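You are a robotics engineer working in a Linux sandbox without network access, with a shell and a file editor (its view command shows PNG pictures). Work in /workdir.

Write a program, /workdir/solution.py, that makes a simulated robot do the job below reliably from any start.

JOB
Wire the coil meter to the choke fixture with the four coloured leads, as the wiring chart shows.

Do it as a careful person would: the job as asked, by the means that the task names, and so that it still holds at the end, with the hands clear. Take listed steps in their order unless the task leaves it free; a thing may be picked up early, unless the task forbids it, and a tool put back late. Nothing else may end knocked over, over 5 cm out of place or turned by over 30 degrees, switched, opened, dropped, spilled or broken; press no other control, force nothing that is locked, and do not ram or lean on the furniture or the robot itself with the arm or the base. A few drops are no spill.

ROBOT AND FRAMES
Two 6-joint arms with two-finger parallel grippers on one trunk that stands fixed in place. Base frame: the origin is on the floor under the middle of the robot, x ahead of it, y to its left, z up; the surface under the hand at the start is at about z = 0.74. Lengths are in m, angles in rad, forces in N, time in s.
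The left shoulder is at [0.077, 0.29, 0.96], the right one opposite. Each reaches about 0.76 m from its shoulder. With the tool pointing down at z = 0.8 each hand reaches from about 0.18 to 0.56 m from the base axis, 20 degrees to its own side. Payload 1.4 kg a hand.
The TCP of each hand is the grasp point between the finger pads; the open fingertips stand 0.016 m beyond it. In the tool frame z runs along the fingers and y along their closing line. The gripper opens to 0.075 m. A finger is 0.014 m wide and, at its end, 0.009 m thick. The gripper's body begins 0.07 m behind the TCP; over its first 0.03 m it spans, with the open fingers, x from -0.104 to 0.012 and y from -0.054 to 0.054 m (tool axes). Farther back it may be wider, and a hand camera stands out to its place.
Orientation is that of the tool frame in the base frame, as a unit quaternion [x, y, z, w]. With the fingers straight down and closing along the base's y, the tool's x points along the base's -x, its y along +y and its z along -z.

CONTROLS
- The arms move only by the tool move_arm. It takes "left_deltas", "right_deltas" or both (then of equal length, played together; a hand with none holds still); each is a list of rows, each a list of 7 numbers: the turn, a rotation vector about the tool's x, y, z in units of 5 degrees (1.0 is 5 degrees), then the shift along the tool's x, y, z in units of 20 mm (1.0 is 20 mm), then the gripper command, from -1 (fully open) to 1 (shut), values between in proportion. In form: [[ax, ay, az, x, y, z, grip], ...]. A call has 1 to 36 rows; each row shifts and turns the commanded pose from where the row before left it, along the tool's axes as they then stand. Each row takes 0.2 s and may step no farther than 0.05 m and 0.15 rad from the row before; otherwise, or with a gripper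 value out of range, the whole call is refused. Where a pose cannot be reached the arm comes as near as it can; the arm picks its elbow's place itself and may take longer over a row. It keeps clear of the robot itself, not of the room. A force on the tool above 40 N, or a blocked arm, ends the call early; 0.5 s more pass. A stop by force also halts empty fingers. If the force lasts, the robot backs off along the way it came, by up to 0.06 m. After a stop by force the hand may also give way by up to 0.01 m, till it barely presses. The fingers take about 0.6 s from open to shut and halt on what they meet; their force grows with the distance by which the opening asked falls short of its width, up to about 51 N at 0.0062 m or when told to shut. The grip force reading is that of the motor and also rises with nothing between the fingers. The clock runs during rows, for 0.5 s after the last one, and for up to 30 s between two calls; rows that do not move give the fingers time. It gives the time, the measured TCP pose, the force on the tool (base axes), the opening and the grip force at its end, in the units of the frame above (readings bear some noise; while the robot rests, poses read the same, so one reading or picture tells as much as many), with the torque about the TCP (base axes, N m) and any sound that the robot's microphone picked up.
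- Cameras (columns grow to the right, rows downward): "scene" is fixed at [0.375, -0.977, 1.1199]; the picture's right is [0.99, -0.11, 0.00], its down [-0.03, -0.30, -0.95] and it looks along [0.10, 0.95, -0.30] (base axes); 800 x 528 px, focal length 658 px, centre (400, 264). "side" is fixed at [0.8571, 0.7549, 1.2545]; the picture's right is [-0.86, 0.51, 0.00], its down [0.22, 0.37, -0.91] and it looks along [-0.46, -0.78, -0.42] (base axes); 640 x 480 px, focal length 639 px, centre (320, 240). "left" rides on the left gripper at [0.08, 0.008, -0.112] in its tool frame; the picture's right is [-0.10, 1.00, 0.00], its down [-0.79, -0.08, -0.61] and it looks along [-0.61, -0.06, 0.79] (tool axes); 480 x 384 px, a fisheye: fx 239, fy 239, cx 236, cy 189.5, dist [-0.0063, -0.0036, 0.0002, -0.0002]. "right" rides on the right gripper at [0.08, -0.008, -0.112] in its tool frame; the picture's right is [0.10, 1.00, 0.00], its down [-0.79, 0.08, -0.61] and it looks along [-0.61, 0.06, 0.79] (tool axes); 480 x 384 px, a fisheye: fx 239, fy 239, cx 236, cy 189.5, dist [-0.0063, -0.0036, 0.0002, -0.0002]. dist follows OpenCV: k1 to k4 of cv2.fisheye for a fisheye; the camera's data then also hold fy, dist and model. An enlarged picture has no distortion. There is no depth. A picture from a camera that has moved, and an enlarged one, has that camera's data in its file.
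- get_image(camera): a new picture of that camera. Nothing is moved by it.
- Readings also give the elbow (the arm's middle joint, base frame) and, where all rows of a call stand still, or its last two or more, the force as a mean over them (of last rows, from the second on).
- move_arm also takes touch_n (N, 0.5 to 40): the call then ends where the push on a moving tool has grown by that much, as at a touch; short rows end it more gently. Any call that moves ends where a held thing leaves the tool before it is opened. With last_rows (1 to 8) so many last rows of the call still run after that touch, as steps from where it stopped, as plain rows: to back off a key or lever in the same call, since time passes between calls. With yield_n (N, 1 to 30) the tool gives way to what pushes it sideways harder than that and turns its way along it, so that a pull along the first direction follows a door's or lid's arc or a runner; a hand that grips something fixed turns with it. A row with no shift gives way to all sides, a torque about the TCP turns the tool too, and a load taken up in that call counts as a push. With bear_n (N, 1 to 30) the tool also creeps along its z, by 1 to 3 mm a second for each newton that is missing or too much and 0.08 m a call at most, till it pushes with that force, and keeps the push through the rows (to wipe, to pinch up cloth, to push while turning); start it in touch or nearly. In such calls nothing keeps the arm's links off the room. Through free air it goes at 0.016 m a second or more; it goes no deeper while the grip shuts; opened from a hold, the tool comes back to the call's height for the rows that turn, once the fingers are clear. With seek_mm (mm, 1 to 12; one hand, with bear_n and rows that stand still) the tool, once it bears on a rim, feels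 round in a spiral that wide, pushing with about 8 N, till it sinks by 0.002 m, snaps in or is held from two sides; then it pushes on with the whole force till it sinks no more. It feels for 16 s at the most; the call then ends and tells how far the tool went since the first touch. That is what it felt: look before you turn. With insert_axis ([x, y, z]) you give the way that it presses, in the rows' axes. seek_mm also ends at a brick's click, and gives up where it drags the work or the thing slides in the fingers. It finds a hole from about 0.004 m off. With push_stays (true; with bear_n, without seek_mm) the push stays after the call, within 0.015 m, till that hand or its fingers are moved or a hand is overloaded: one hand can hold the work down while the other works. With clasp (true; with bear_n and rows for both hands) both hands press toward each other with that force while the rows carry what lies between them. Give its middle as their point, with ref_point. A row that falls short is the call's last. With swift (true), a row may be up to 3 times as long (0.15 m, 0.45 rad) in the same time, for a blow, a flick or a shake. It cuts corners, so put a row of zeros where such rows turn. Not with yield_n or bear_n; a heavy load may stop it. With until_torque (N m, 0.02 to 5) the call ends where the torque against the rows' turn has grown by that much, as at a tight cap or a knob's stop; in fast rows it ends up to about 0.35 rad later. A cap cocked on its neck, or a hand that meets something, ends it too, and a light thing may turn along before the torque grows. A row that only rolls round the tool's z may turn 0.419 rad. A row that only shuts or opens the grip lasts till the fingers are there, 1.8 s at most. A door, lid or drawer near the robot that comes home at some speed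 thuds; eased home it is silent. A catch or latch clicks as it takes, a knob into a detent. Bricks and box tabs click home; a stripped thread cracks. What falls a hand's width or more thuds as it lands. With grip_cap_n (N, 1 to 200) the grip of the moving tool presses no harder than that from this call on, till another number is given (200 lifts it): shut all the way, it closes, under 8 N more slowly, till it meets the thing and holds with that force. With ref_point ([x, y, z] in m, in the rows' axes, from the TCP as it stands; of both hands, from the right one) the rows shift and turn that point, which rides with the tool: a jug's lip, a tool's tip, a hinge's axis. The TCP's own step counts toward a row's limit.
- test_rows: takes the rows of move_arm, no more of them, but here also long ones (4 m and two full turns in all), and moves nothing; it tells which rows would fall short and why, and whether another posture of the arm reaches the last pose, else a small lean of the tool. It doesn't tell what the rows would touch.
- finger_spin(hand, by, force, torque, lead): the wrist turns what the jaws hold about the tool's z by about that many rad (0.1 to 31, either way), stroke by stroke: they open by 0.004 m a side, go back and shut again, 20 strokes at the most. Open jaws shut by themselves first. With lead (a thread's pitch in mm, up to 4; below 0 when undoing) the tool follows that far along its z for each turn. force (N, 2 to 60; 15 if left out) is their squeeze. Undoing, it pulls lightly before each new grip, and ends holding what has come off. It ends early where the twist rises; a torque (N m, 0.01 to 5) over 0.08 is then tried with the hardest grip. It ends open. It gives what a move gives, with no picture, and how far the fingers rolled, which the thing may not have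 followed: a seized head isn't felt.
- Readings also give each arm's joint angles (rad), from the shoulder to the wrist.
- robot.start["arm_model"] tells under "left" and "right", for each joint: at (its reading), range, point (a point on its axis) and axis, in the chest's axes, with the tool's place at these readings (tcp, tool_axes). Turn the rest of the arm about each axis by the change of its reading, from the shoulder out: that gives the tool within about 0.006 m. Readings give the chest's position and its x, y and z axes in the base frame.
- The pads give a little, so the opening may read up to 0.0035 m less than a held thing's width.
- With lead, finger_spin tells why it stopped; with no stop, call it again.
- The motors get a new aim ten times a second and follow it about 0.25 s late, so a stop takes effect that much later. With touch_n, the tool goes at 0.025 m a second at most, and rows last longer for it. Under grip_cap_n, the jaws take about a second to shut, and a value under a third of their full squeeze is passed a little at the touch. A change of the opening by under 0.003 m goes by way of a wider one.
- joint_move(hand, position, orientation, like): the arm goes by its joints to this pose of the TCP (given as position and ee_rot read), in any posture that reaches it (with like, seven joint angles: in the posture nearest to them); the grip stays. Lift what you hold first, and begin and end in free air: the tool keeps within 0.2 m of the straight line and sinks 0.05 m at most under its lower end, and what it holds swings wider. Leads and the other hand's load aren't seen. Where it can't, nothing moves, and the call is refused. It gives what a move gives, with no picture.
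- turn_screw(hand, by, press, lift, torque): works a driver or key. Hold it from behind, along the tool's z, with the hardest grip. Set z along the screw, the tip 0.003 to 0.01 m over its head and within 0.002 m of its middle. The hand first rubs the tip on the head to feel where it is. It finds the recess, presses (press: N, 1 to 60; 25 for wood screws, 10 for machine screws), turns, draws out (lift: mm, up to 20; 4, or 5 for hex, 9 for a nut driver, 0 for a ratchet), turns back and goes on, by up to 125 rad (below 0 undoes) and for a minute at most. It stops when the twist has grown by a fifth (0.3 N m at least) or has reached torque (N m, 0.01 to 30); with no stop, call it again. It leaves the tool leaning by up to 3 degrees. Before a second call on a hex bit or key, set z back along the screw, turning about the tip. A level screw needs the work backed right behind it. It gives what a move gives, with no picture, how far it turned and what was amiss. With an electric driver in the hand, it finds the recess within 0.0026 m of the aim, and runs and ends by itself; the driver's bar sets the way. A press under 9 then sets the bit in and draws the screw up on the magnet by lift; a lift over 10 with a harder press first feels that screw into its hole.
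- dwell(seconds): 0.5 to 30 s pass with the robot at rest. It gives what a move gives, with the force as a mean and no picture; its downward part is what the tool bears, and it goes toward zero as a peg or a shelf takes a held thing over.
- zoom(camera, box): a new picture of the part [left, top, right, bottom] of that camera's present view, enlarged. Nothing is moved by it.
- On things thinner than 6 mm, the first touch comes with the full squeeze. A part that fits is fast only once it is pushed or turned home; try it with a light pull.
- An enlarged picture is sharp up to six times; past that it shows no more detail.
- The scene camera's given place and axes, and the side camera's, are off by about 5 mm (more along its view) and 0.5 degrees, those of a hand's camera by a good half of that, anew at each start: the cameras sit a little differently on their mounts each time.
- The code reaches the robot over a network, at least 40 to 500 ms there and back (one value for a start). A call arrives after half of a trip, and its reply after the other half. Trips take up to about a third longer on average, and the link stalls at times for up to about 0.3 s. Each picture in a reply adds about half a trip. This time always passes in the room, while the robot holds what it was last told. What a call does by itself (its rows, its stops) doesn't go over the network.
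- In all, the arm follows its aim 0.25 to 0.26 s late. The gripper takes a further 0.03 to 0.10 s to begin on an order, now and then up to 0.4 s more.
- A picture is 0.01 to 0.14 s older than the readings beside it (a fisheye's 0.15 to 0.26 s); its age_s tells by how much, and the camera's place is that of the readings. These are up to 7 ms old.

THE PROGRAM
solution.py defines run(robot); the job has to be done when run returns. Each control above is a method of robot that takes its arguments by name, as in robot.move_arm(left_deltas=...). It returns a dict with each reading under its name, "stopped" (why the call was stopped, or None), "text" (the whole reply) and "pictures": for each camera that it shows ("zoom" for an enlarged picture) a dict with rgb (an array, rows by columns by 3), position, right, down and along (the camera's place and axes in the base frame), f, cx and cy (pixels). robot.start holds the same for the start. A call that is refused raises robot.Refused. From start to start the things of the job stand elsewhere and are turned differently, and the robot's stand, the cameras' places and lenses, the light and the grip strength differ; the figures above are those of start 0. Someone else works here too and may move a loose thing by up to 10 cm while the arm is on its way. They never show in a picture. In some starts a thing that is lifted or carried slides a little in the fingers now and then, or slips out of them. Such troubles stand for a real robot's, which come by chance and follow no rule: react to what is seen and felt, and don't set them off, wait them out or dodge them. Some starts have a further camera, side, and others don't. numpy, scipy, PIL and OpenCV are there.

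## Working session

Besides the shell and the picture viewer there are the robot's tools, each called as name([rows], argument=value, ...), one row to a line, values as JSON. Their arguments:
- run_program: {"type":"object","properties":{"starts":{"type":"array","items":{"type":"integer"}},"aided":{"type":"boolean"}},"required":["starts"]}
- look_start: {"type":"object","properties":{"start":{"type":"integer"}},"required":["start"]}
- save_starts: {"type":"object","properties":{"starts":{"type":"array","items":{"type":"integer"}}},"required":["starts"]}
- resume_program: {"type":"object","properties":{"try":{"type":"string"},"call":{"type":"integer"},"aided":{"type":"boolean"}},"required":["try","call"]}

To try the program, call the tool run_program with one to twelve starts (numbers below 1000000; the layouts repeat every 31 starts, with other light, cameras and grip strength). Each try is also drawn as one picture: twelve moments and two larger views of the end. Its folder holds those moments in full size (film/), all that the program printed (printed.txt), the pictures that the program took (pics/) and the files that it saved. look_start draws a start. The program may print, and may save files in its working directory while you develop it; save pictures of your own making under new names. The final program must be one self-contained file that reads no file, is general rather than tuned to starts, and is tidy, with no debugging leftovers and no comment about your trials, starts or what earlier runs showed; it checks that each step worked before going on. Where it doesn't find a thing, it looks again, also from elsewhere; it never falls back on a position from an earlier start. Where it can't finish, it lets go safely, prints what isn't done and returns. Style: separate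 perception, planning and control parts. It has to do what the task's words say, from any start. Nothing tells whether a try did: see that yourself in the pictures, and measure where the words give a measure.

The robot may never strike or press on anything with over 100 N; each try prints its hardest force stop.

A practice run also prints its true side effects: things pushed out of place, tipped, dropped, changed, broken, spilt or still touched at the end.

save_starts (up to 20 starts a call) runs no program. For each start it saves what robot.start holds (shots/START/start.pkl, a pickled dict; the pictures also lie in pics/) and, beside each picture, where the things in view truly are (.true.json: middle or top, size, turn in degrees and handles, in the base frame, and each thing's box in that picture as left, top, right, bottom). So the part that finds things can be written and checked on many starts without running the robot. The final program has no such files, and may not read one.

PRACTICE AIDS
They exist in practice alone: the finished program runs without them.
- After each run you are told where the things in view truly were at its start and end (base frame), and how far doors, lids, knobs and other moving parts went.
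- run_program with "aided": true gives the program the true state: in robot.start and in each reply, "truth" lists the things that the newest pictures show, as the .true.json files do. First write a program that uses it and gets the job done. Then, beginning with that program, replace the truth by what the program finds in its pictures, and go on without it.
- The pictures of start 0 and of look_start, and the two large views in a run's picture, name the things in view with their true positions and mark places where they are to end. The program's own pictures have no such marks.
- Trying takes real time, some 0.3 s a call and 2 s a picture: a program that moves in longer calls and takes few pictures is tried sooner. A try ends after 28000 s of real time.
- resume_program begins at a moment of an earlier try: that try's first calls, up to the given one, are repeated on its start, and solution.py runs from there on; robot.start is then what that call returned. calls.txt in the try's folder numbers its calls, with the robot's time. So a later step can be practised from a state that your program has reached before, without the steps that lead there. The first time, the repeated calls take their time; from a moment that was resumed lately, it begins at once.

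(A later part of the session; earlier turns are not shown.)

```bash
cd /workdir; wc -l src/*; cat src/p00_head.py src/p05_chain.py src/p10_view.py
```

```text
    95 src/p00_head.py
    63 src/p05_chain.py
   150 src/p10_view.py
   231 src/p20_panels.py
   267 src/p30_plugs.py
    83 src/p40_chart.py
    64 src/p45_estimate.py
   171 src/p50_room.py
   162 src/p55_grips.py
   199 src/p60_hand.py
   250 src/p70_cell.py
   210 src/p75_handling.py
   152 src/p80_job.py
    53 src/p90_dev.py
  2150 total
"""Wire the coil meter to the choke fixture with four leads, as the wiring chart shows."""
import copy
import functools
import itertools
from collections import namedtuple

import cv2
import numpy as np
from scipy.spatial.transform import Rotation

cv2.setNumThreads(1)

# ======================================================================
# Geometry
# ======================================================================

UP = np.array([0.0, 0.0, 1.0])


def unit(v):
    return v / (np.linalg.norm(v, axis=-1, keepdims=True) + 1e-12)


def rotation(vector):
    """Rotation matrix of a rotation vector."""
    return cv2.Rodrigues(np.asarray(vector, float))[0]


def rotation_vector(matrix):
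    return Rotation.from_matrix(matrix).as_rotvec()


def nearest_rotation(matrix):
    u, _, vt = np.linalg.svd(np.asarray(matrix, float))
    return u @ vt


def turn_onto(a, b):
    """The smallest rotation that takes the direction a to the direction b."""
    axis = np.cross(a, b)
    return rotation(unit(axis) * np.arctan2(np.linalg.norm(axis), np.dot(a, b)))


def angle_between(a, b):
    return float(np.arccos(np.clip(np.dot(unit(a), unit(b)), -1.0, 1.0)))


def heading(v):
    return float(np.arctan2(v[1], v[0]))


def bearing(angle):
    """The level unit vector with this heading."""
    return np.array([np.cos(angle), np.sin(angle), 0.0])


def wrap(angle):
    return (angle + np.pi) % (2 * np.pi) - np.pi


class Pose:
    """A rigid placement: position p and axes R (as columns)."""

    def __init__(self, p, R=None):
        self.p = np.array(p, float)
        self.R = np.eye(3) if R is None else np.array(R, float)

    def __matmul__(self, other):
        return Pose(self.apply(other.p), self.R @ other.R)

    def apply(self, points):
        return np.asarray(points) @ self.R.T + self.p

    def local(self, points):
        return (np.asarray(points) - self.p) @ self.R

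    def inverse(self):
        return Pose(-self.p @ self.R, self.R.T)

    def shifted(self, shift):
        return Pose(self.p + shift, self.R)

    def turned(self, turn, about):
        return Pose(about + turn @ (self.p - about), turn @ self.R)

    def towards(self, other, share):
        turn = rotation(share * rotation_vector(other.R @ self.R.T))
        return Pose(self.p + share * (other.p - self.p), turn @ self.R)

    def gap(self, other):
        """Distance and angle to another pose."""
        return (float(np.linalg.norm(other.p - self.p)),
                float(np.linalg.norm(rotation_vector(other.R @ self.R.T))))




# ======================================================================
# Geometry: the arm's joints
# ======================================================================

class Chain:
    """Kinematics of one arm: a swivel, three parallel hinges and two crossing wrist axes."""

    SQUARE = np.array([0, 0, np.pi / 2, 0, np.pi / 2, 0])

    def __init__(self, model, chest):
        used = [i for i, (low, high) in enumerate(model["range"]) if high > low]
        self.limits = np.array(model["range"], float)[used]
        self.zero = np.array(model["at"], float)[used]
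        self.points = chest.apply(np.array(model["point"], float)[used])
        self.axes = unit(np.array(model["axis"], float)[used]) @ chest.R.T
        self.tool = chest @ Pose(model["tcp"], nearest_rotation(np.array(model["tool_axes"]).T))
        self.tool, self.points, self.axes = self.links(self.SQUARE)
        self.zero = self.SQUARE
        self.points[:, 1] = self.points[0, 1]
        self.axes = np.round(self.axes)
        self.crossing = np.array([self.points[4, 0], self.points[0, 1], self.points[5, 2]])

    def links(self, q):
        """The tool's pose, and a point on each joint's axis with that axis."""
        moved, points, axes = Pose(np.zeros(3)), [], []
        for point, axis, angle in zip(self.points, self.axes, q - self.zero):
            points.append(moved.apply(point))
            axes.append(moved.R @ axis)
            moved = moved.turned(rotation(axes[-1] * angle), points[-1])
        return moved @ self.tool, np.array(points), np.array(axes)

    def pose(self, q):
        return self.links(q)[0]

    def jacobian(self, q, point):
        """How a point on the tool shifts, and how the tool turns, with each joint."""
        _, points, axes = self.links(q)
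        return np.vstack([np.cross(axes, point - points).T, axes.T])

    def angles(self, pose):
        """Joint angles for a pose, elbow up; out of reach the elbow comes out straight."""
        def planar(v):
            return complex(v[2], v[0])

        swivel, shoulder, elbow, wrist = self.points[:4]
        turn = pose.R @ self.tool.R.T
        crossing = pose.p + turn @ (self.crossing - self.tool.p)
        q1 = heading(crossing - swivel) * self.axes[0, 2]
        undo = rotation(-q1 * self.axes[0])
        hinge, sideways, roll = self.axes[3:]
        pointing, across = undo @ turn @ roll, (undo @ turn).T @ hinge
        q5 = np.arcsin(np.clip(pointing @ np.cross(sideways, roll), -1, 1))
        q6 = np.arctan2(np.cross(across, hinge) @ roll, across @ hinge)
        pitch = np.angle(planar(pointing) / planar(roll))
        reach = (planar(undo @ (crossing - swivel) + swivel - shoulder)
                 - np.exp(1j * pitch) * planar(self.crossing - wrist))
        upper, fore = planar(elbow - shoulder), planar(wrist - elbow)
        cosine = (abs(reach) ** 2 - abs(upper) ** 2 - abs(fore) ** 2) / (2 * abs(upper * fore))
        q3 = np.arccos(np.clip(cosine, -1, 1)) - np.angle(fore / upper)
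        q2 = np.angle(reach / (upper + np.exp(1j * q3) * fore))
        return self.zero + [q1, q2, q3, wrap(pitch - q2 - q3), q5, q6]
# ======================================================================
# Perception: pictures
# ======================================================================

class View:
    """A picture with its camera model; the camera's axes are right, down, along."""

    def __init__(self, data):
        axes = np.transpose([data["right"], data["down"], data["along"]])
        self.pose = Pose(data["position"], nearest_rotation(axes))
        self.f = float(data["f"])
        self.focal = np.array([self.f, data.get("fy", self.f)], float)
        self.centre = np.array([data["cx"], data["cy"]], float) - 0.5
        self.fisheye = np.array(data["dist"], float) if data.get("model") == "fisheye" else None
        self.rgb = np.asarray(data["rgb"], np.float32)
        self.green = np.ascontiguousarray(self.rgb[..., 1])
        self.size = np.array(self.rgb.shape[1::-1])

    def placed(self, pose):
        view = copy.copy(self)
        view.pose = pose
        return view

    def _stretch(self, angle):
        k, a = self.fisheye, angle * angle
        return 1 + a * (k[0] + a * (k[1] + a * (k[2] + a * k[3])))

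    def project(self, points):
        q = self.pose.local(points)
        if self.fisheye is None:
            plane = q[..., :2] / np.maximum(q[..., 2:], 1e-4)
        else:
            radius = np.linalg.norm(q[..., :2], axis=-1, keepdims=True) + 1e-12
            angle = np.minimum(np.arctan2(radius, q[..., 2:]), 1.8)
            plane = q[..., :2] / radius * angle * self._stretch(angle)
        return plane * self.focal + self.centre

    def rays(self, pixels):
        plane = (np.asarray(pixels, float) - self.centre) / self.focal
        if self.fisheye is None:
            q = np.concatenate([plane, np.ones_like(plane[..., :1])], -1)
        else:
            radius = np.linalg.norm(plane, axis=-1, keepdims=True) + 1e-12
            angle = radius
            for _ in range(4):
                angle = radius / self._stretch(angle)
            q = np.concatenate([plane / radius * np.sin(angle), np.cos(angle)], -1)
        return unit(q) @ self.pose.R.T

    def on_level(self, pixels, height):
        rays = self.rays(pixels)
        return self.pose.p + rays * (height - self.pose.p[2]) / np.minimum(rays[..., 2:], -0.02)

    def shows(self, pixels, margin=2):
        return np.all((pixels >= margin) & (pixels <= self.size - 1 - margin), axis=-1)

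    def scale_at(self, point):
        """Pixels per metre at a point."""
        q = self.pose.local(point)
        return self.f / (np.linalg.norm(q) if self.fisheye is not None else max(q[2], 1e-3))


def sample(image, pixels):
    """Values of an image at a two-dimensional array of pixel positions."""
    pixels = np.asarray(pixels, np.float32)
    return cv2.remap(image, pixels[..., 0], pixels[..., 1], cv2.INTER_LINEAR,
                     borderMode=cv2.BORDER_REPLICATE)


class Plan:
    """A view redrawn as a map of one level: columns run along x, rows along y."""

    def __init__(self, view, height, cell):
        grid = np.stack(np.meshgrid(*[np.linspace(0, n - 1, 25) for n in view.size]), axis=-1)
        reach = 1.25 * (view.pose.p[2] - height)
        seen = np.clip(view.on_level(grid, height), view.pose.p - reach, view.pose.p + reach)
        xs, ys = (np.arange(seen[..., k].min(), seen[..., k].max() + cell, cell) for k in (0, 1))
        self.cell = cell
        self.points = np.stack([*np.meshgrid(xs, ys), np.full((len(ys), len(xs)), height)], -1)
        self.pixels = view.project(self.points)
        self.valid = view.shows(self.pixels)

    def of(self, image):
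        return sample(image, self.pixels)


def peaks(score, apart, least):
    """Cells of the local maxima of a score, best first."""
    size = 2 * int(apart) + 1
    cells = np.argwhere((score >= cv2.dilate(score, np.ones((size, size)))) & (score > least))
    return sorted(map(tuple, cells), key=lambda cell: -score[cell])


def edge_normals(view, points, tangents, rising):
    """Where modelled edges lie in a view, and their normals there towards the rising side."""
    pixels = view.project(points)
    normals = unit(view.project(points + 1e-4 * tangents) - pixels)[:, ::-1] * [1, -1]
    side = np.sum((view.project(points + 1e-4 * rising) - pixels) * normals, axis=1)
    return pixels, normals * np.where(side < 0, -1, 1)[:, None]


def find_edges(image, pixels, normals, reach):
    """The clearest rise in value along each normal: its offset and its height."""
    offsets = np.arange(-reach - 2, reach + 2.01, 0.5)
    profile = sample(image, pixels[:, None] + offsets[None, :, None] * normals[:, None])
    rise = cv2.GaussianBlur(profile[:, 2:] - profile[:, :-2], (7, 1), 1.3)
    offsets = offsets[1:-1]
    favour = np.exp(-0.5 * (offsets / (reach + 1.0)) ** 2)
    best = np.argmax((rise * favour)[:, 2:-2], axis=1) + 2
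    rows = np.arange(len(best))
    for _ in range(2):
        best = np.clip(best + np.argmax([rise[rows, best + k] for k in (-1, 0, 1)], axis=0) - 1,
                       1, len(offsets) - 2)
    before, peak, after = (rise[rows, best + k] for k in (-1, 0, 1))
    fine = np.clip(0.5 * (after - before) / np.maximum(2 * peak - before - after, 1e-6), -1, 1)
    is_peak = (peak >= before) & (peak >= after)
    return offsets[best] + 0.5 * fine, np.where(is_peak, np.maximum(peak, 0), 0)


Fit = namedtuple("Fit", "pose met doubt")


def fit_outline(view, image, outline, guess, spread, reaches, least_rise):
    """Move a modelled thing until its outline lies on the picture's edges.

    outline(pose) gives points, their tangents, the directions in which the image's value
    rises, and weights. spread is the doubt in the guess: three shifts and
    three turns along the thing's own axes. The result tells which points met an edge, and
    the covariance that is left.
    """
    pose, stiffness = guess, 1 / np.asarray(spread) ** 2
    for reach in reaches:
        points, tangents, rising, weights = outline(pose)
        pixels, normals = edge_normals(view, points, tangents, rising)
        offsets, rise = find_edges(image, pixels, normals, reach)
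        trust = weights * view.shows(pixels) * np.clip(rise / least_rise - 0.5, 0, 1)

        moves = [np.tile(axis, (len(points), 1)) for axis in pose.R.T]
        moves += [np.cross(axis, points - pose.p) for axis in pose.R.T]
        slopes = np.stack([np.sum((view.project(points + 1e-5 * m) - pixels) * normals, axis=1)
                           for m in moves], axis=1) / 1e-5
        drift = np.r_[(pose.p - guess.p) @ pose.R, rotation_vector(pose.R @ guess.R.T) @ pose.R]
        left = offsets
        for tolerance in reach * np.array([1.0, 0.6, 0.4, 0.3]) + 0.15:
            w = trust / (1 + (left / tolerance) ** 2) ** 2 / max(tolerance, 0.7) ** 2
            doubt = np.linalg.inv((slopes.T * w) @ slopes + np.diag(stiffness))
            step = doubt @ (slopes.T @ (w * offsets) - stiffness * drift)
            left = offsets - slopes @ step
        pose = pose @ Pose(step[:3], rotation(step[3:]))
    return Fit(pose, (trust > 0.3 * weights) & (weights > 0) & (np.abs(left) < 1.2), doubt)
```

```bash
cd /workdir; cat src/p20_panels.py src/p30_plugs.py
```

```text
# ======================================================================
# Perception: letters and digits
# ======================================================================

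def glyph_shape(ink):
    blurred = cv2.GaussianBlur(np.asarray(ink, np.float32), (0, 0), 0.6).ravel()
    return unit(blurred - blurred.mean())


def font(*rows):
    return {name: glyph_shape([[".+#".index(c) for c in row.split()[i]] for row in rows])
            for i, name in enumerate("ABCDE12345")}


LABEL_FONT = font(
    "...##... ######.. ..+###+. #####+.. #######+ ..+##... .+####+. .+####+. ....##+. .######.",
    "..+##+.. #######. .######+ #######. #######+ +####... +######+ +######+ ...+##+. +##+++#.",
    "..####.. ##...+#+ +#+...## ##...##+ ##...... #+.##... ##+..+## +#+..### ...###+. +#+.....",
    "..#++#.. ##...+#+ ##...... ##....## ##...... ...##... .....+## .....+#+ ..##+#+. +#+.....",
    "..#+.#.. ##+++##. ##...... ##....## ##++.++. ...##... .....##+ ...+###. .+#.+#+. +######.",
    ".+#..#+. ######+. ##...... ##....## #######. ...##... ....###. ...+###. .+#.+#+. ###++###",
    ".##++##. ##...+#+ ##...... ##....## ##+++++. ...##... ..+##+.. .....##+ ##..+#+. .....+##",
    ".######. ##....## ##....++ ##....## ##...... ...##... .+##.... .+....## ######## ......##",
    "+#+..+#+ ##....## +##...## ##...##+ ##...... ...##... +##..... ##+..+## ++++###+ ##+..+##",
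    "##....## #######+ .######. #######. ######## +++####+ ######## +######+ .....#+. +######+",
    "##....## ######+. ..+###.. #####+.. ######## ######## ######## ..####+. .....#+. .+####..")
CHART_FONT = font(
    ".+####+. +#####+. .+####+. +#####+. +######+ ...+#### .+####+. .+####+. ...####. +######+",
    ".+####+. #######+ +######+ +######+ +######+ +####### +######+ +######+ ..#####. +######+",
    ".######. ###..##+ ###..### +##..### +###.... ######## ###+.### ###..### ..#####. +##.....",
    ".##+###. ###..##+ ###..### +##..### +###.... ...##### ###..### +++..### .+##+##. +#####+.",
    ".##++##. #######. ###..... +##..### +####++. ...##### ....+##+ ...+###+ .##++##. +######+",
    ".##++##. #######. ###..... +##..### +######+ ...##### ....###. ...####. .##.+##. +##..###",
    "+##+.##+ ###..##+ ###..... +##..### +###+... ...##### ..+###.. .....### +##.+##. .....###",
    "+###+##+ ###..### ###..### +##..### +###.... ...##### .+###... ###..### ###+###+ ###..###",
    "+######+ ###..##+ ###..### +##+.### +###.... ...##### .###.... ###..### ######## ###.+###",
    "###..### #######+ +######+ +######+ +######+ ...##### ######## +######+ ....###. +######+",
    "+#+..+## +#####+. .+####+. +#####+. +######+ ...##### ######## .+####+. ....+##. .+####+.")


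def read_glyph(patch, shapes, names):
    """Likeness, from -1 to 1, of the dark mark amid a light upright patch to each name."""
    dark, light = np.percentile(patch, [3, 85])
    ink = np.clip((light - patch) / max(light - dark, 1.0), 0, 1).astype(np.float32)
    count, _, stats, middles = cv2.connectedComponentsWithStats(np.uint8(ink > 0.45))
    if count < 2 or dark > 0.8 * light:
        return np.zeros(len(names))
    off_centre = np.linalg.norm(middles[1:] / patch.shape[::-1] - 0.5, axis=1)
    left, top, width, height, _ = stats[1 + np.argmax(stats[1:, 4] * np.exp(-12 * off_centre ** 2))]
    mark = cv2.resize(ink[top:top + height, left:left + width], (8, 11),
                      interpolation=cv2.INTER_AREA)
    return np.array([glyph_shape(mark) @ shapes[name] for name in names])


# ======================================================================
# Perception: the meter and the fixture
# ======================================================================

BENCH = 0.74
SOCKET_PITCH = 0.036
LABEL_X, LABEL_HALF = -0.025, 0.009
BOX_FRONT, BOX_BACK, BOX_HALF = -0.0375, 0.1075, 0.098

# A box's frame: origin in the middle socket, x to its back, y to its left, z up.
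# plate is the depth of its name plate's middle; parts are (low, high) corners of what stands on it.
BoxKind = namedtuple("BoxKind", "name sockets top plate parts")
METER = BoxKind("meter", "ABCDE", BENCH + 0.048, 0.023,
                (((0.0675, -BOX_HALF, 0), (BOX_BACK, BOX_HALF, 0.06)),))
FIXTURE = BoxKind("fixture", "12345", BENCH + 0.034, 0.016,
                  (((0.04, -0.072, 0), (0.1, 0.072, 0.03)),))
KINDS = (METER, FIXTURE)


def socket_place(index):
    return np.array([0.0, (2 - index) * SOCKET_PITCH, 0.0])


def panel_edges():
    """Edges of the labels and socket rings: points, tangents, and the way to the light side."""
    edges = []
    for index in range(5):
        socket = socket_place(index)
        for out in map(bearing, np.arange(4) * np.pi / 2):
            along = np.cross(UP, out)
            edges += [(socket + [LABEL_X, 0, 0] + LABEL_HALF * out + s * along, along, -out)
                      for s in np.linspace(-0.0065, 0.0065, 6)]
        for radius, side, count in ((0.0085, 1, 24), (0.00525, -1, 12)):
            edges += [(socket + radius * out, np.cross(UP, out), side * out)
                      for out in map(bearing, np.arange(count) * 2 * np.pi / count)]
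    return np.array(edges).transpose(1, 0, 2)


def plate_edges(kind):
    """Edges of the name plate on a box's front, in the same form."""
    middle, left = np.array([BOX_FRONT, 0, -kind.plate]), np.array([0.0, 1.0, 0.0])
    edges = [(middle + s * left + side * 0.008 * UP, left, -side * UP)
             for side in (-1, 1) for s in np.linspace(-0.05, 0.05, 20)]
    edges += [(middle + side * 0.055 * left + s * UP, UP, -side * left)
              for side in (-1, 1) for s in np.linspace(-0.005, 0.005, 6)]
    return np.array(edges).transpose(1, 0, 2)


PANEL_EDGES = panel_edges()
BOX_EDGES = {kind: np.concatenate([PANEL_EDGES, plate_edges(kind)], axis=1) for kind in KINDS}
BoxSighting = namedtuple("BoxSighting", "pose met doubt")


def edge_directions(image):
    """Unit gradients of an image, faded out where it is flat."""
    smooth = cv2.GaussianBlur(image, (0, 0), 0.8)
    slopes = np.dstack([cv2.Sobel(smooth, cv2.CV_32F, 1, 0), cv2.Sobel(smooth, cv2.CV_32F, 0, 1)])
    return slopes / (np.linalg.norm(slopes, axis=2, keepdims=True) + 30)


def match_edges(directions, pixels, normals):
    """How well a pattern of edges fits at each place of its origin."""
    corner = np.minimum(np.floor(pixels.min(axis=0)), 0).astype(int)
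    cells = np.round(pixels - corner).astype(int)
    pattern = np.zeros((*(np.maximum(cells.max(axis=0), -corner)[::-1] + 1), 2), np.float32)
    np.add.at(pattern, (cells[:, 1], cells[:, 0]), normals / len(cells))
    return sum(cv2.filter2D(directions[..., k], -1, pattern[..., k], anchor=tuple(map(int, -corner)),
                            borderType=cv2.BORDER_CONSTANT) for k in (0, 1))


def panel_guesses(view, kind):
    """Likely poses of rows of five sockets anywhere in a view from above."""
    plan = Plan(view, kind.top, 0.0016)
    directions = edge_directions(plan.of(view.green)) * plan.valid[..., None]
    points, _, rising = np.split(PANEL_EDGES, 5, axis=1)[2]
    best, trials = np.zeros(plan.valid.shape, np.float32), np.zeros((*plan.valid.shape, 2))
    for rough in np.radians(np.arange(-48, 49, 12)):
        turn = rotation(rough * UP)
        single = match_edges(directions, (points @ turn.T)[:, :2] / plan.cell,
                             (rising @ turn.T)[:, :2])
        single = 0.1 * (single + cv2.dilate(single, np.ones((3, 3))))
        for yaw in rough + np.radians([-4.5, -1.5, 1.5, 4.5]):
            for scale in (0.88, 0.92, 0.96, 1.0, 1.04, 1.08, 1.13):
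                step = bearing(yaw + np.pi / 2)[1::-1] * SOCKET_PITCH * scale / plan.cell
                score = sum(np.roll(single, np.round(k * step).astype(int), (0, 1))
                            for k in range(-2, 3))
                trials[score > best] = yaw, scale
                best = np.maximum(best, score)
    for cell in peaks(best, 0.03 / plan.cell, 0.2)[:5]:
        yaw, scale = trials[cell]
        yield Pose(view.pose.p + (plan.points[cell] - view.pose.p) / scale, rotation(yaw * UP))


def align_box(view, kind, guess, reach):
    """Shift a box's expected pose across the view, by up to reach, to where its edges are."""
    points, tangents, rising = BOX_EDGES[kind]
    pixels, normals = edge_normals(view, guess.apply(points), tangents @ guess.R.T,
                                   rising @ guess.R.T)
    shown = view.shows(pixels, -40)
    if shown.sum() < 30:
        return guess
    shrink = min(1.0, 1500 / view.scale_at(guess.p))
    directions = edge_directions(cv2.resize(view.green, None, fx=shrink, fy=shrink,
                                            interpolation=cv2.INTER_AREA))
    middle = np.clip(np.round(pixels[shown].mean(axis=0)), 0, view.size - 1)
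    rows, columns = np.indices(directions.shape[:2])
    distance = np.hypot(columns / shrink - middle[0], rows / shrink - middle[1])
    favour = 1 - 0.3 * (distance / (reach * view.scale_at(guess.p))) ** 4
    best, result = 0, guess
    for roll in np.radians([0, -1.5, 1.5, -3, 3]):
        turn = rotation(roll * UP)[:2, :2]
        for scale in (1.0, 0.97, 1.03):
            spread = (pixels[shown] - middle) @ turn.T * scale
            score = np.maximum(match_edges(directions, spread * shrink, normals[shown]), 0) * favour
            if score.max() > best:
                best = score.max()
                place = (np.array(np.unravel_index(score.argmax(), score.shape)[::-1]) + 0.5)
                rays = view.rays(spread + place / shrink - 0.5)
                swing = Rotation.align_vectors(rays, view.rays(pixels[shown]))[0].as_matrix()
                result = guess.turned(swing, view.pose.p)
                result.p = view.pose.p + (result.p - view.pose.p) / scale
    return result


def fit_box(view, kind, guess):
    """Fit a box to the edges of a view; met counts the edge points that were found."""
    points, tangents, rising = BOX_EDGES[kind]

    def outline(pose):
        eye = pose.local(view.pose.p)
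        faces = np.where(points[:, 2] < 0, eye[0] < BOX_FRONT - 0.03, eye[2] > 0.004)
        return pose.apply(points), tangents @ pose.R.T, rising @ pose.R.T, faces.astype(float)

    coarse = np.clip(0.003 * view.scale_at(guess.p), 2.5, 6)
    fit = fit_outline(view, view.green, outline, guess, [0.02] * 3 + [0.08] * 3,
                      [coarse, coarse, 0.75 * coarse, 2, 2, 1.5, 1.5], 4)
    return BoxSighting(fit.pose, int(fit.met.sum()), fit.doubt)


def labels_agree(view, kind, pose):
    """How many labels read as they should, less those that read as another one."""
    across, down = np.meshgrid(*[np.linspace(0.008, -0.008, 48)] * 2)
    label = np.stack([down + LABEL_X, across, 0 * down], axis=-1)
    votes = 0
    for index in range(5):
        pixels = view.project(pose.apply(label + socket_place(index)))
        if view.shows(pixels).all():
            likeness = read_glyph(sample(view.green, pixels), LABEL_FONT, kind.sockets)
            if likeness.max() > 0.6:
                votes += 1 if likeness.argmax() == index else -1
    return votes


def kind_by_colour(view, pose):
    """The meter is teal and much darker than its labels; the fixture is light grey."""
    between = [socket_place(k + 0.5) + [x, 0, 0] for k in range(4) for x in (-0.025, -0.01, 0.005)]
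    body = np.median(sample(view.rgb, view.project(pose.apply([between])))[0], axis=0)
    return METER if body[0] < 0.72 * body[1] else FIXTURE


def find_box(view, kind):
    """Search a whole view from above for a box; it may be out by a socket or two."""
    found = [fit_box(view, kind, guess) for guess in panel_guesses(view, kind)
             if kind_by_colour(view, guess) is kind]
    return max((seen for seen in found if seen.met > 150), key=lambda seen: seen.met, default=None)


def measure_box(view, kind, guess, reach):
    """Fit a box near its expected pose, with the labels telling which socket is which."""
    first = fit_box(view, kind, align_box(view, kind, guess, reach))
    for shift in (0, 1, -1, 2, -2):
        pose = first.pose @ Pose([0, shift * SOCKET_PITCH, 0])
        if first.met > 60 and labels_agree(view, kind, pose) >= 1:
            return fit_box(view, kind, pose) if shift else first
    return None


# ======================================================================
# Perception: the fingers
# ======================================================================

# A finger's outline as its camera sees it: tool x, distance out from the pad, tool z.
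FINGER_CORNERS = 1e-3 * np.array([[7.6, 15.95, -36.2], [5.9, 7.47, -11.35], [6.2, 2.58, 14.8],
                                  [6.2, 0, 14.8], [-6.7, 0, 14.8], [-28, 0, -15.2]])
FINGERTIP, FINGER_HALF = 0.0148, 0.0065
Fingers = namedtuple("Fingers", "pose width")


def finger_profile(z):
    """How thick a finger is, and how far back along the tool's x it reaches, at the tool's z."""
    return (np.interp(z, [-0.036, -0.011, FINGERTIP], [0.016, 0.0076, 0.0026]),
            np.interp(z, [-0.054, -0.015, FINGERTIP], [-0.095, -0.028, -FINGER_HALF]))


def behind_fingers(fingers, eye, points, margin=0.0008):
    lines = points[:, None] + np.linspace(0, 0.045, 31)[:, None] * unit(eye - points)[:, None]
    x, y, z = np.moveaxis(fingers.pose.local(lines), -1, 0)
    out, (thick, rear) = np.abs(y) - fingers.width / 2, finger_profile(z)
    return np.any((out > -margin) & (out < thick + margin) & (x > rear - margin)
                  & (x < FINGER_HALF + margin) & (z < FINGERTIP + margin), axis=1)


def finger_edges(opening):
    edges = []
    for side in (-1, 1):
        corners = (FINGER_CORNERS + [0, opening / 2, 0]) * [1, side, 1]
        for k, count, out in ((0, 16, (0, side, 0)), (1, 16, (0, side, 0)), (2, 3, (0, 0, 1)),
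                              (4, 16, (0, -side, 0))):
            run = corners[k + 1] - corners[k]
            edges += [(corners[k] + share * run, unit(run), out)
                      for share in np.linspace(0, 1, count + 4)[2:-2]]
    return np.array(edges).transpose(1, 0, 2)


def locate_camera(view, opening):
    """Where a hand camera truly sits, from its view of the fingers (all in the tool frame)."""
    points, tangents, rising = finger_edges(opening)
    image = 50 * np.log(view.rgb.max(axis=2) + 15)
    _, normals = edge_normals(view, points, tangents, rising)
    ahead, sideways = unit(-view.pose.p), np.array([0.0, 1.0, 0.0])
    grid = np.stack(np.meshgrid(np.arange(-18, 19, 2), *[np.arange(-12, 13)] * 2), axis=-1)
    shifts = 1e-3 * grid.reshape(-1, 3) @ [ahead, np.cross(ahead, sideways), sideways]
    pixels = view.project(points + shifts[:, None])
    smooth = cv2.GaussianBlur(image, (0, 0), 1.5)
    contrast = sample(smooth, pixels + 2.5 * normals) - sample(smooth, pixels - 2.5 * normals)
    guess = Pose(shifts[np.clip(contrast, -20, 20).mean(axis=1).argmax()])
    fit = fit_outline(view, image,
                      lambda pose: (pose.apply(points), tangents, rising, np.ones(len(points))),
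                      guess, [0.01] * 3 + [1e-5] * 3, [4, 3, 2, 1.5], 4)
    return view.pose.p - fit.pose.p if fit.met.mean() > 0.55 else None


# ======================================================================
# Perception: the plugs
# ======================================================================

# A plug's frame: origin amid its body, z along the pin, y level or along the closing line.
PLUG_RADIUS, PLUG_HALF, SLEEVE_LENGTH, PIN_LENGTH = 0.0065, 0.015, 0.01, 0.014
COLOURS = ("red", "yellow", "blue", "green")

# What is known of a plug: its pose, the covariance of three shifts and three turns along its
# own axes, and the share of its outline that was last seen.
Track = namedtuple("Track", "pose doubt seen")


def expected(pose, shifts, turns):
    """A track from a pose and the doubt in it: three shifts, and the turns about x and y."""
    return Track(pose, np.diag(np.r_[shifts, turns, 1e-3] ** 2), 0.0)


def widened(track, shifts, turns):
    return track._replace(doubt=track.doubt + expected(track.pose, shifts, turns).doubt)


def tint(rgb, colour):
    """How strongly pixels have a lead's colour: about 50 on the lead, under 10 elsewhere."""
    r, g, b = np.moveaxis(rgb, -1, 0)
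    excess = {"red": r - np.maximum(g, b) - 1.5 * np.maximum(g - b, 0),
              "yellow": np.minimum(r, g) - b - np.abs(r - g),
              "blue": b - np.maximum(r, g),
              "green": 1.3 * (g - np.maximum(r, b))}[colour]
    return (100 * np.maximum(excess, 0) / (np.maximum(np.maximum(r, g), b) + 15)).astype(np.float32)


def coloured(rgb, colour):
    """From 0 to 1: whether pixels belong to a lead of this colour."""
    return np.clip((tint(rgb, colour) - 12) / 16, 0, 1)


def lying_plug(place, pin_heading, pitch=0.0):
    """The pose of a plug on its side, with x upwards and the pin raised by pitch."""
    pin = bearing(pin_heading)
    return Pose(place, np.column_stack([UP, np.cross(pin, UP), pin]) @ rotation([0, pitch, 0]))


def levelled(plug):
    return lying_plug(plug.p, heading(plug.R[:, 2]))


def upright_plug(socket, azimuth, gap):
    """The pose of a plug whose body is by gap over a socket, with x against the azimuth."""
    back = -bearing(azimuth)
    return Pose(socket + (gap + PLUG_HALF) * UP, np.column_stack([back, np.cross(-UP, back), -UP]))


def tip_of(plug):
    return plug.apply([0, 0, PLUG_HALF + PIN_LENGTH])


def plug_edges():
    """A plug's outline as seen from its x side: points, tangents and the way into the plug."""
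    edges = []
    for across in np.array([[0, -1.0, 0], [0, 1.0, 0]]):
        edges += [(PLUG_RADIUS * across + z * UP, UP, -across)
                  for z in np.linspace(-0.9, 0.9, 20) * PLUG_HALF]
        edges += [(across * (0.004 - 0.0012 * share) - (PLUG_HALF + share * SLEEVE_LENGTH) * UP,
                   UP, -across) for share in np.linspace(0.25, 0.85, 6)]
        for end, shares in ((1, np.linspace(0.42, 0.8, 7)), (-1, np.linspace(0.68, 0.8, 4))):
            for share in shares:
                out = share * across + [np.sqrt(1 - share ** 2), 0, 0]
                edges.append((0.92 * PLUG_RADIUS * out + end * PLUG_HALF * UP, np.cross(UP, out),
                              -end * UP))
    return np.array(edges).transpose(1, 0, 2)


PLUG_EDGES = plug_edges()


def plug_outline(eye, pose, fingers):
    """A plug's outline from an eye; parts hidden by its body or the fingers weigh nothing."""
    x, y, z = pose.local(eye)
    edges = PLUG_EDGES.copy()
    along = edges[0, :, 2]
    edges[:, along * z > 0, 0] *= -1
    beyond = (-along - PLUG_HALF) * np.hypot(x, y)
    shown = (beyond <= 0) | (beyond > 0.95 * PLUG_RADIUS * abs(z))
    points, tangents, rising = edges @ (pose.R @ rotation(np.arctan2(y, x) * UP)).T
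    if fingers is not None:
        shown &= ~behind_fingers(fingers, eye, points + pose.p)
    return points + pose.p, tangents, rising, shown.astype(float)


def likely_turns(view, track):
    """Turns about a plug's x and y that its doubt allows and that look different, with their cost."""
    pose, spread = track.pose, np.sqrt(np.diag(track.doubt)[3:5])
    ranges = [0.1 * np.arange(-n, n + 1) for n in np.minimum(30 * spread, [31, 13]).astype(int)]
    turns = np.array(list(itertools.product(*ranges)))
    costs = np.sum((turns / spread) ** 2, axis=1)
    turns, costs = turns[np.argsort(costs)], np.sort(costs)
    axes = pose.R @ Rotation.from_euler("XY", turns).as_matrix()
    looks = (view.project(pose.p + 0.02 * axes[..., 2]) - view.project(pose.p)) / view.scale_at(pose.p)
    _, firsts = np.unique(np.round(looks / 0.0018), axis=0, return_index=True)
    return [(axes[k], costs[k]) for k in firsts if costs[k] < 10]


def search_plug(view, image, track, fingers):
    """The pose within a track's doubt at which a plug's outline fits the image best.

    Colour behind the tail, and none before the pin, tell the two ends apart.
    """
    pose, scale = track.pose, view.scale_at(track.pose.p)
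    middle, cell = view.project(pose.p), max(scale / 900, 1)
    slopes = (view.project(pose.apply(1e-4 * np.eye(3))) - middle).T / 1e-4
    spread = slopes @ track.doubt[:3, :3] @ slopes.T + cell ** 2 * np.eye(2)
    reach, size = int(3 * np.sqrt(spread.diagonal().max()) / cell), int(0.05 * scale / cell)
    grid = cell * np.stack(np.meshgrid(*[np.arange(-reach - size, reach + size + 1)] * 2), axis=-1)
    patch = sample(cv2.GaussianBlur(image, (0, 0), 0.4 * cell), middle + grid)
    layers = np.array([*np.moveaxis(edge_directions(patch), -1, 0), np.clip(patch / 40, 0, 1)])
    windows = np.lib.stride_tricks.sliding_window_view(layers, (2 * reach + 1,) * 2, axis=(1, 2))
    offsets = grid[size:-size, size:-size]
    far = np.sum(offsets @ np.linalg.inv(spread) * offsets, axis=-1)
    penalty = np.float32(0.008 * far + (far > 10))
    marks = np.outer([-1, 1], np.linspace(0.024, 0.033, 4)).ravel()

    def gather(layer, pixels, weights):
        cells = np.clip(np.round((pixels - middle) / cell).astype(int) + size, 0, 2 * size)
        return np.tensordot(np.float32(weights), windows[layer, cells[:, 1], cells[:, 0]], 1)

    best, result = 0.2, None
    for axes, cost in likely_turns(view, track):
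        points, tangents, rising, shown = plug_outline(view.pose.p, Pose(pose.p, axes), fingers)
        if shown.sum() < 16:
            continue
        pixels, normals = edge_normals(view, points, tangents, rising)
        score = (sum(gather(k, pixels, normals[:, k] * shown / shown.sum()) for k in (0, 1))
                 + gather(2, view.project(pose.p + np.outer(marks, axes[:, 2])), -0.04 * np.sign(marks))
                 - penalty - 0.008 * cost)
        if score.max() > best:
            best, offset = score.max(), offsets.reshape(-1, 2)[score.argmax()]
            shift = track.doubt[:3, :3] @ slopes.T @ np.linalg.solve(spread, offset)
            result = Pose(pose.apply(shift), axes)
    return result


def sight_plug(view, colour, track, fingers=None, least=0.55):
    """A track improved by what a view shows; None if less than least of the outline is there."""
    image = np.minimum(tint(view.rgb, colour), 60)
    guess = search_plug(view, image, track, fingers)
    if guess is None:
        return None
    wide = max(2.5, 0.0018 * view.scale_at(guess.p))
    loose = np.clip(np.sqrt(np.diag(track.doubt)), [0.001] * 3 + [0.03, 0.03, 0], [0.01] * 3 + [0.2] * 3)
    fit = fit_outline(view, image, lambda pose: plug_outline(view.pose.p, pose, fingers), guess, loose,
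                      [wide, 0.7 * wide, max(0.4 * wide, 2.2), 2.2], 2.0)
    seen = fit.met.sum() / max(plug_outline(view.pose.p, fit.pose, fingers)[3].sum(), 20)

    ray = fit.pose.local(view.pose.p)
    across = unit(np.cross(ray, UP))
    noise = 4 * fit.doubt + np.diag([0.0003] * 3 + [0.012] * 3) ** 2
    noise[:3, :3] += 0.03 ** 2 * np.outer(ray, ray)
    noise[3:, 3:] += 0.25 ** 2 * np.outer(across, across)
    change = np.eye(6)
    change[:3, :3] = fit.pose.R.T @ track.pose.R
    doubt = change @ track.doubt @ change.T
    x, y, z = track.pose.R.T @ fit.pose.R[:, 2]
    miss = np.r_[(fit.pose.p - track.pose.p) @ fit.pose.R, np.arctan2(-y, z), np.arcsin(x), 0]
    kept = noise @ np.linalg.inv(doubt + noise)
    back = -kept @ miss
    note("sight", colour, seen, int(fit.met.sum()), miss * [1e3, 1e3, 1e3, 57.3, 57.3, 0], back * [1e3, 1e3, 1e3, 57.3, 57.3, 0])  # DEV
    if seen < least:
        return None
    return Track(fit.pose @ Pose(back[:3], rotation(back[3:])), kept @ doubt, seen)


def thick_spots(view, colour):
    """Rays to where a view from above shows a lead's colour as thick as a plug, thickest first."""
    plan = Plan(view, BENCH + PLUG_RADIUS, 0.0016)
    mask = plan.of(coloured(view.rgb, colour)) * plan.valid
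    narrow, wide = (cv2.GaussianBlur(mask, (0, 0), blur / plan.cell) for blur in (0.005, 0.016))
    cells = peaks(np.where(wide < 0.6, narrow + 0.3 * wide, 0), 0.01 / plan.cell, 0.55)
    return [unit(plan.points[cell] - view.pose.p) for cell in cells[:8]]


def plug_near(view, colour, place, depth_doubt, pitch_doubt, least):
    """The plug, lying any way round, whose middle a view shows at about this place; or None."""
    prior = expected(lying_plug(place, 0), [0.003] * 3, [3, pitch_doubt])
    ray = unit(prior.pose.local(view.pose.p))
    prior.doubt[:3, :3] += depth_doubt ** 2 * np.outer(ray, ray)
    return sight_plug(view, colour, prior, least=least)


def cable_points(view, colour):
    """Where a view from above shows a lead, as points on the bench."""
    mask = coloured(view.rgb, colour) > 0.8
    points = view.on_level(np.argwhere(mask)[:, ::-1], BENCH)
    return 0.004 * np.unique(np.round(points / 0.004), axis=0)


def standing_gap(view, colour, socket, fingers=None):
    """How far the body of the plug in a socket is above the panel; None if there is none."""
    plug = upright_plug(socket, heading(socket - view.pose.p), 0.003)
    track = sight_plug(view, colour, expected(plug, [0.0004, 0.0008, 0.004], [0.02, 0.02]), fingers, 0.45)
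    return None if track is None else track.pose.p[2] - PLUG_HALF - socket[2]


def distinct(tracks):
    """The tracks that are not None, and of those that show the same plug only the first."""
    kept = []
    for track in filter(None, tracks):
        if all(np.linalg.norm(track.pose.p - other.pose.p) > 0.011 for other in kept):
            kept.append(track)
    return kept
```

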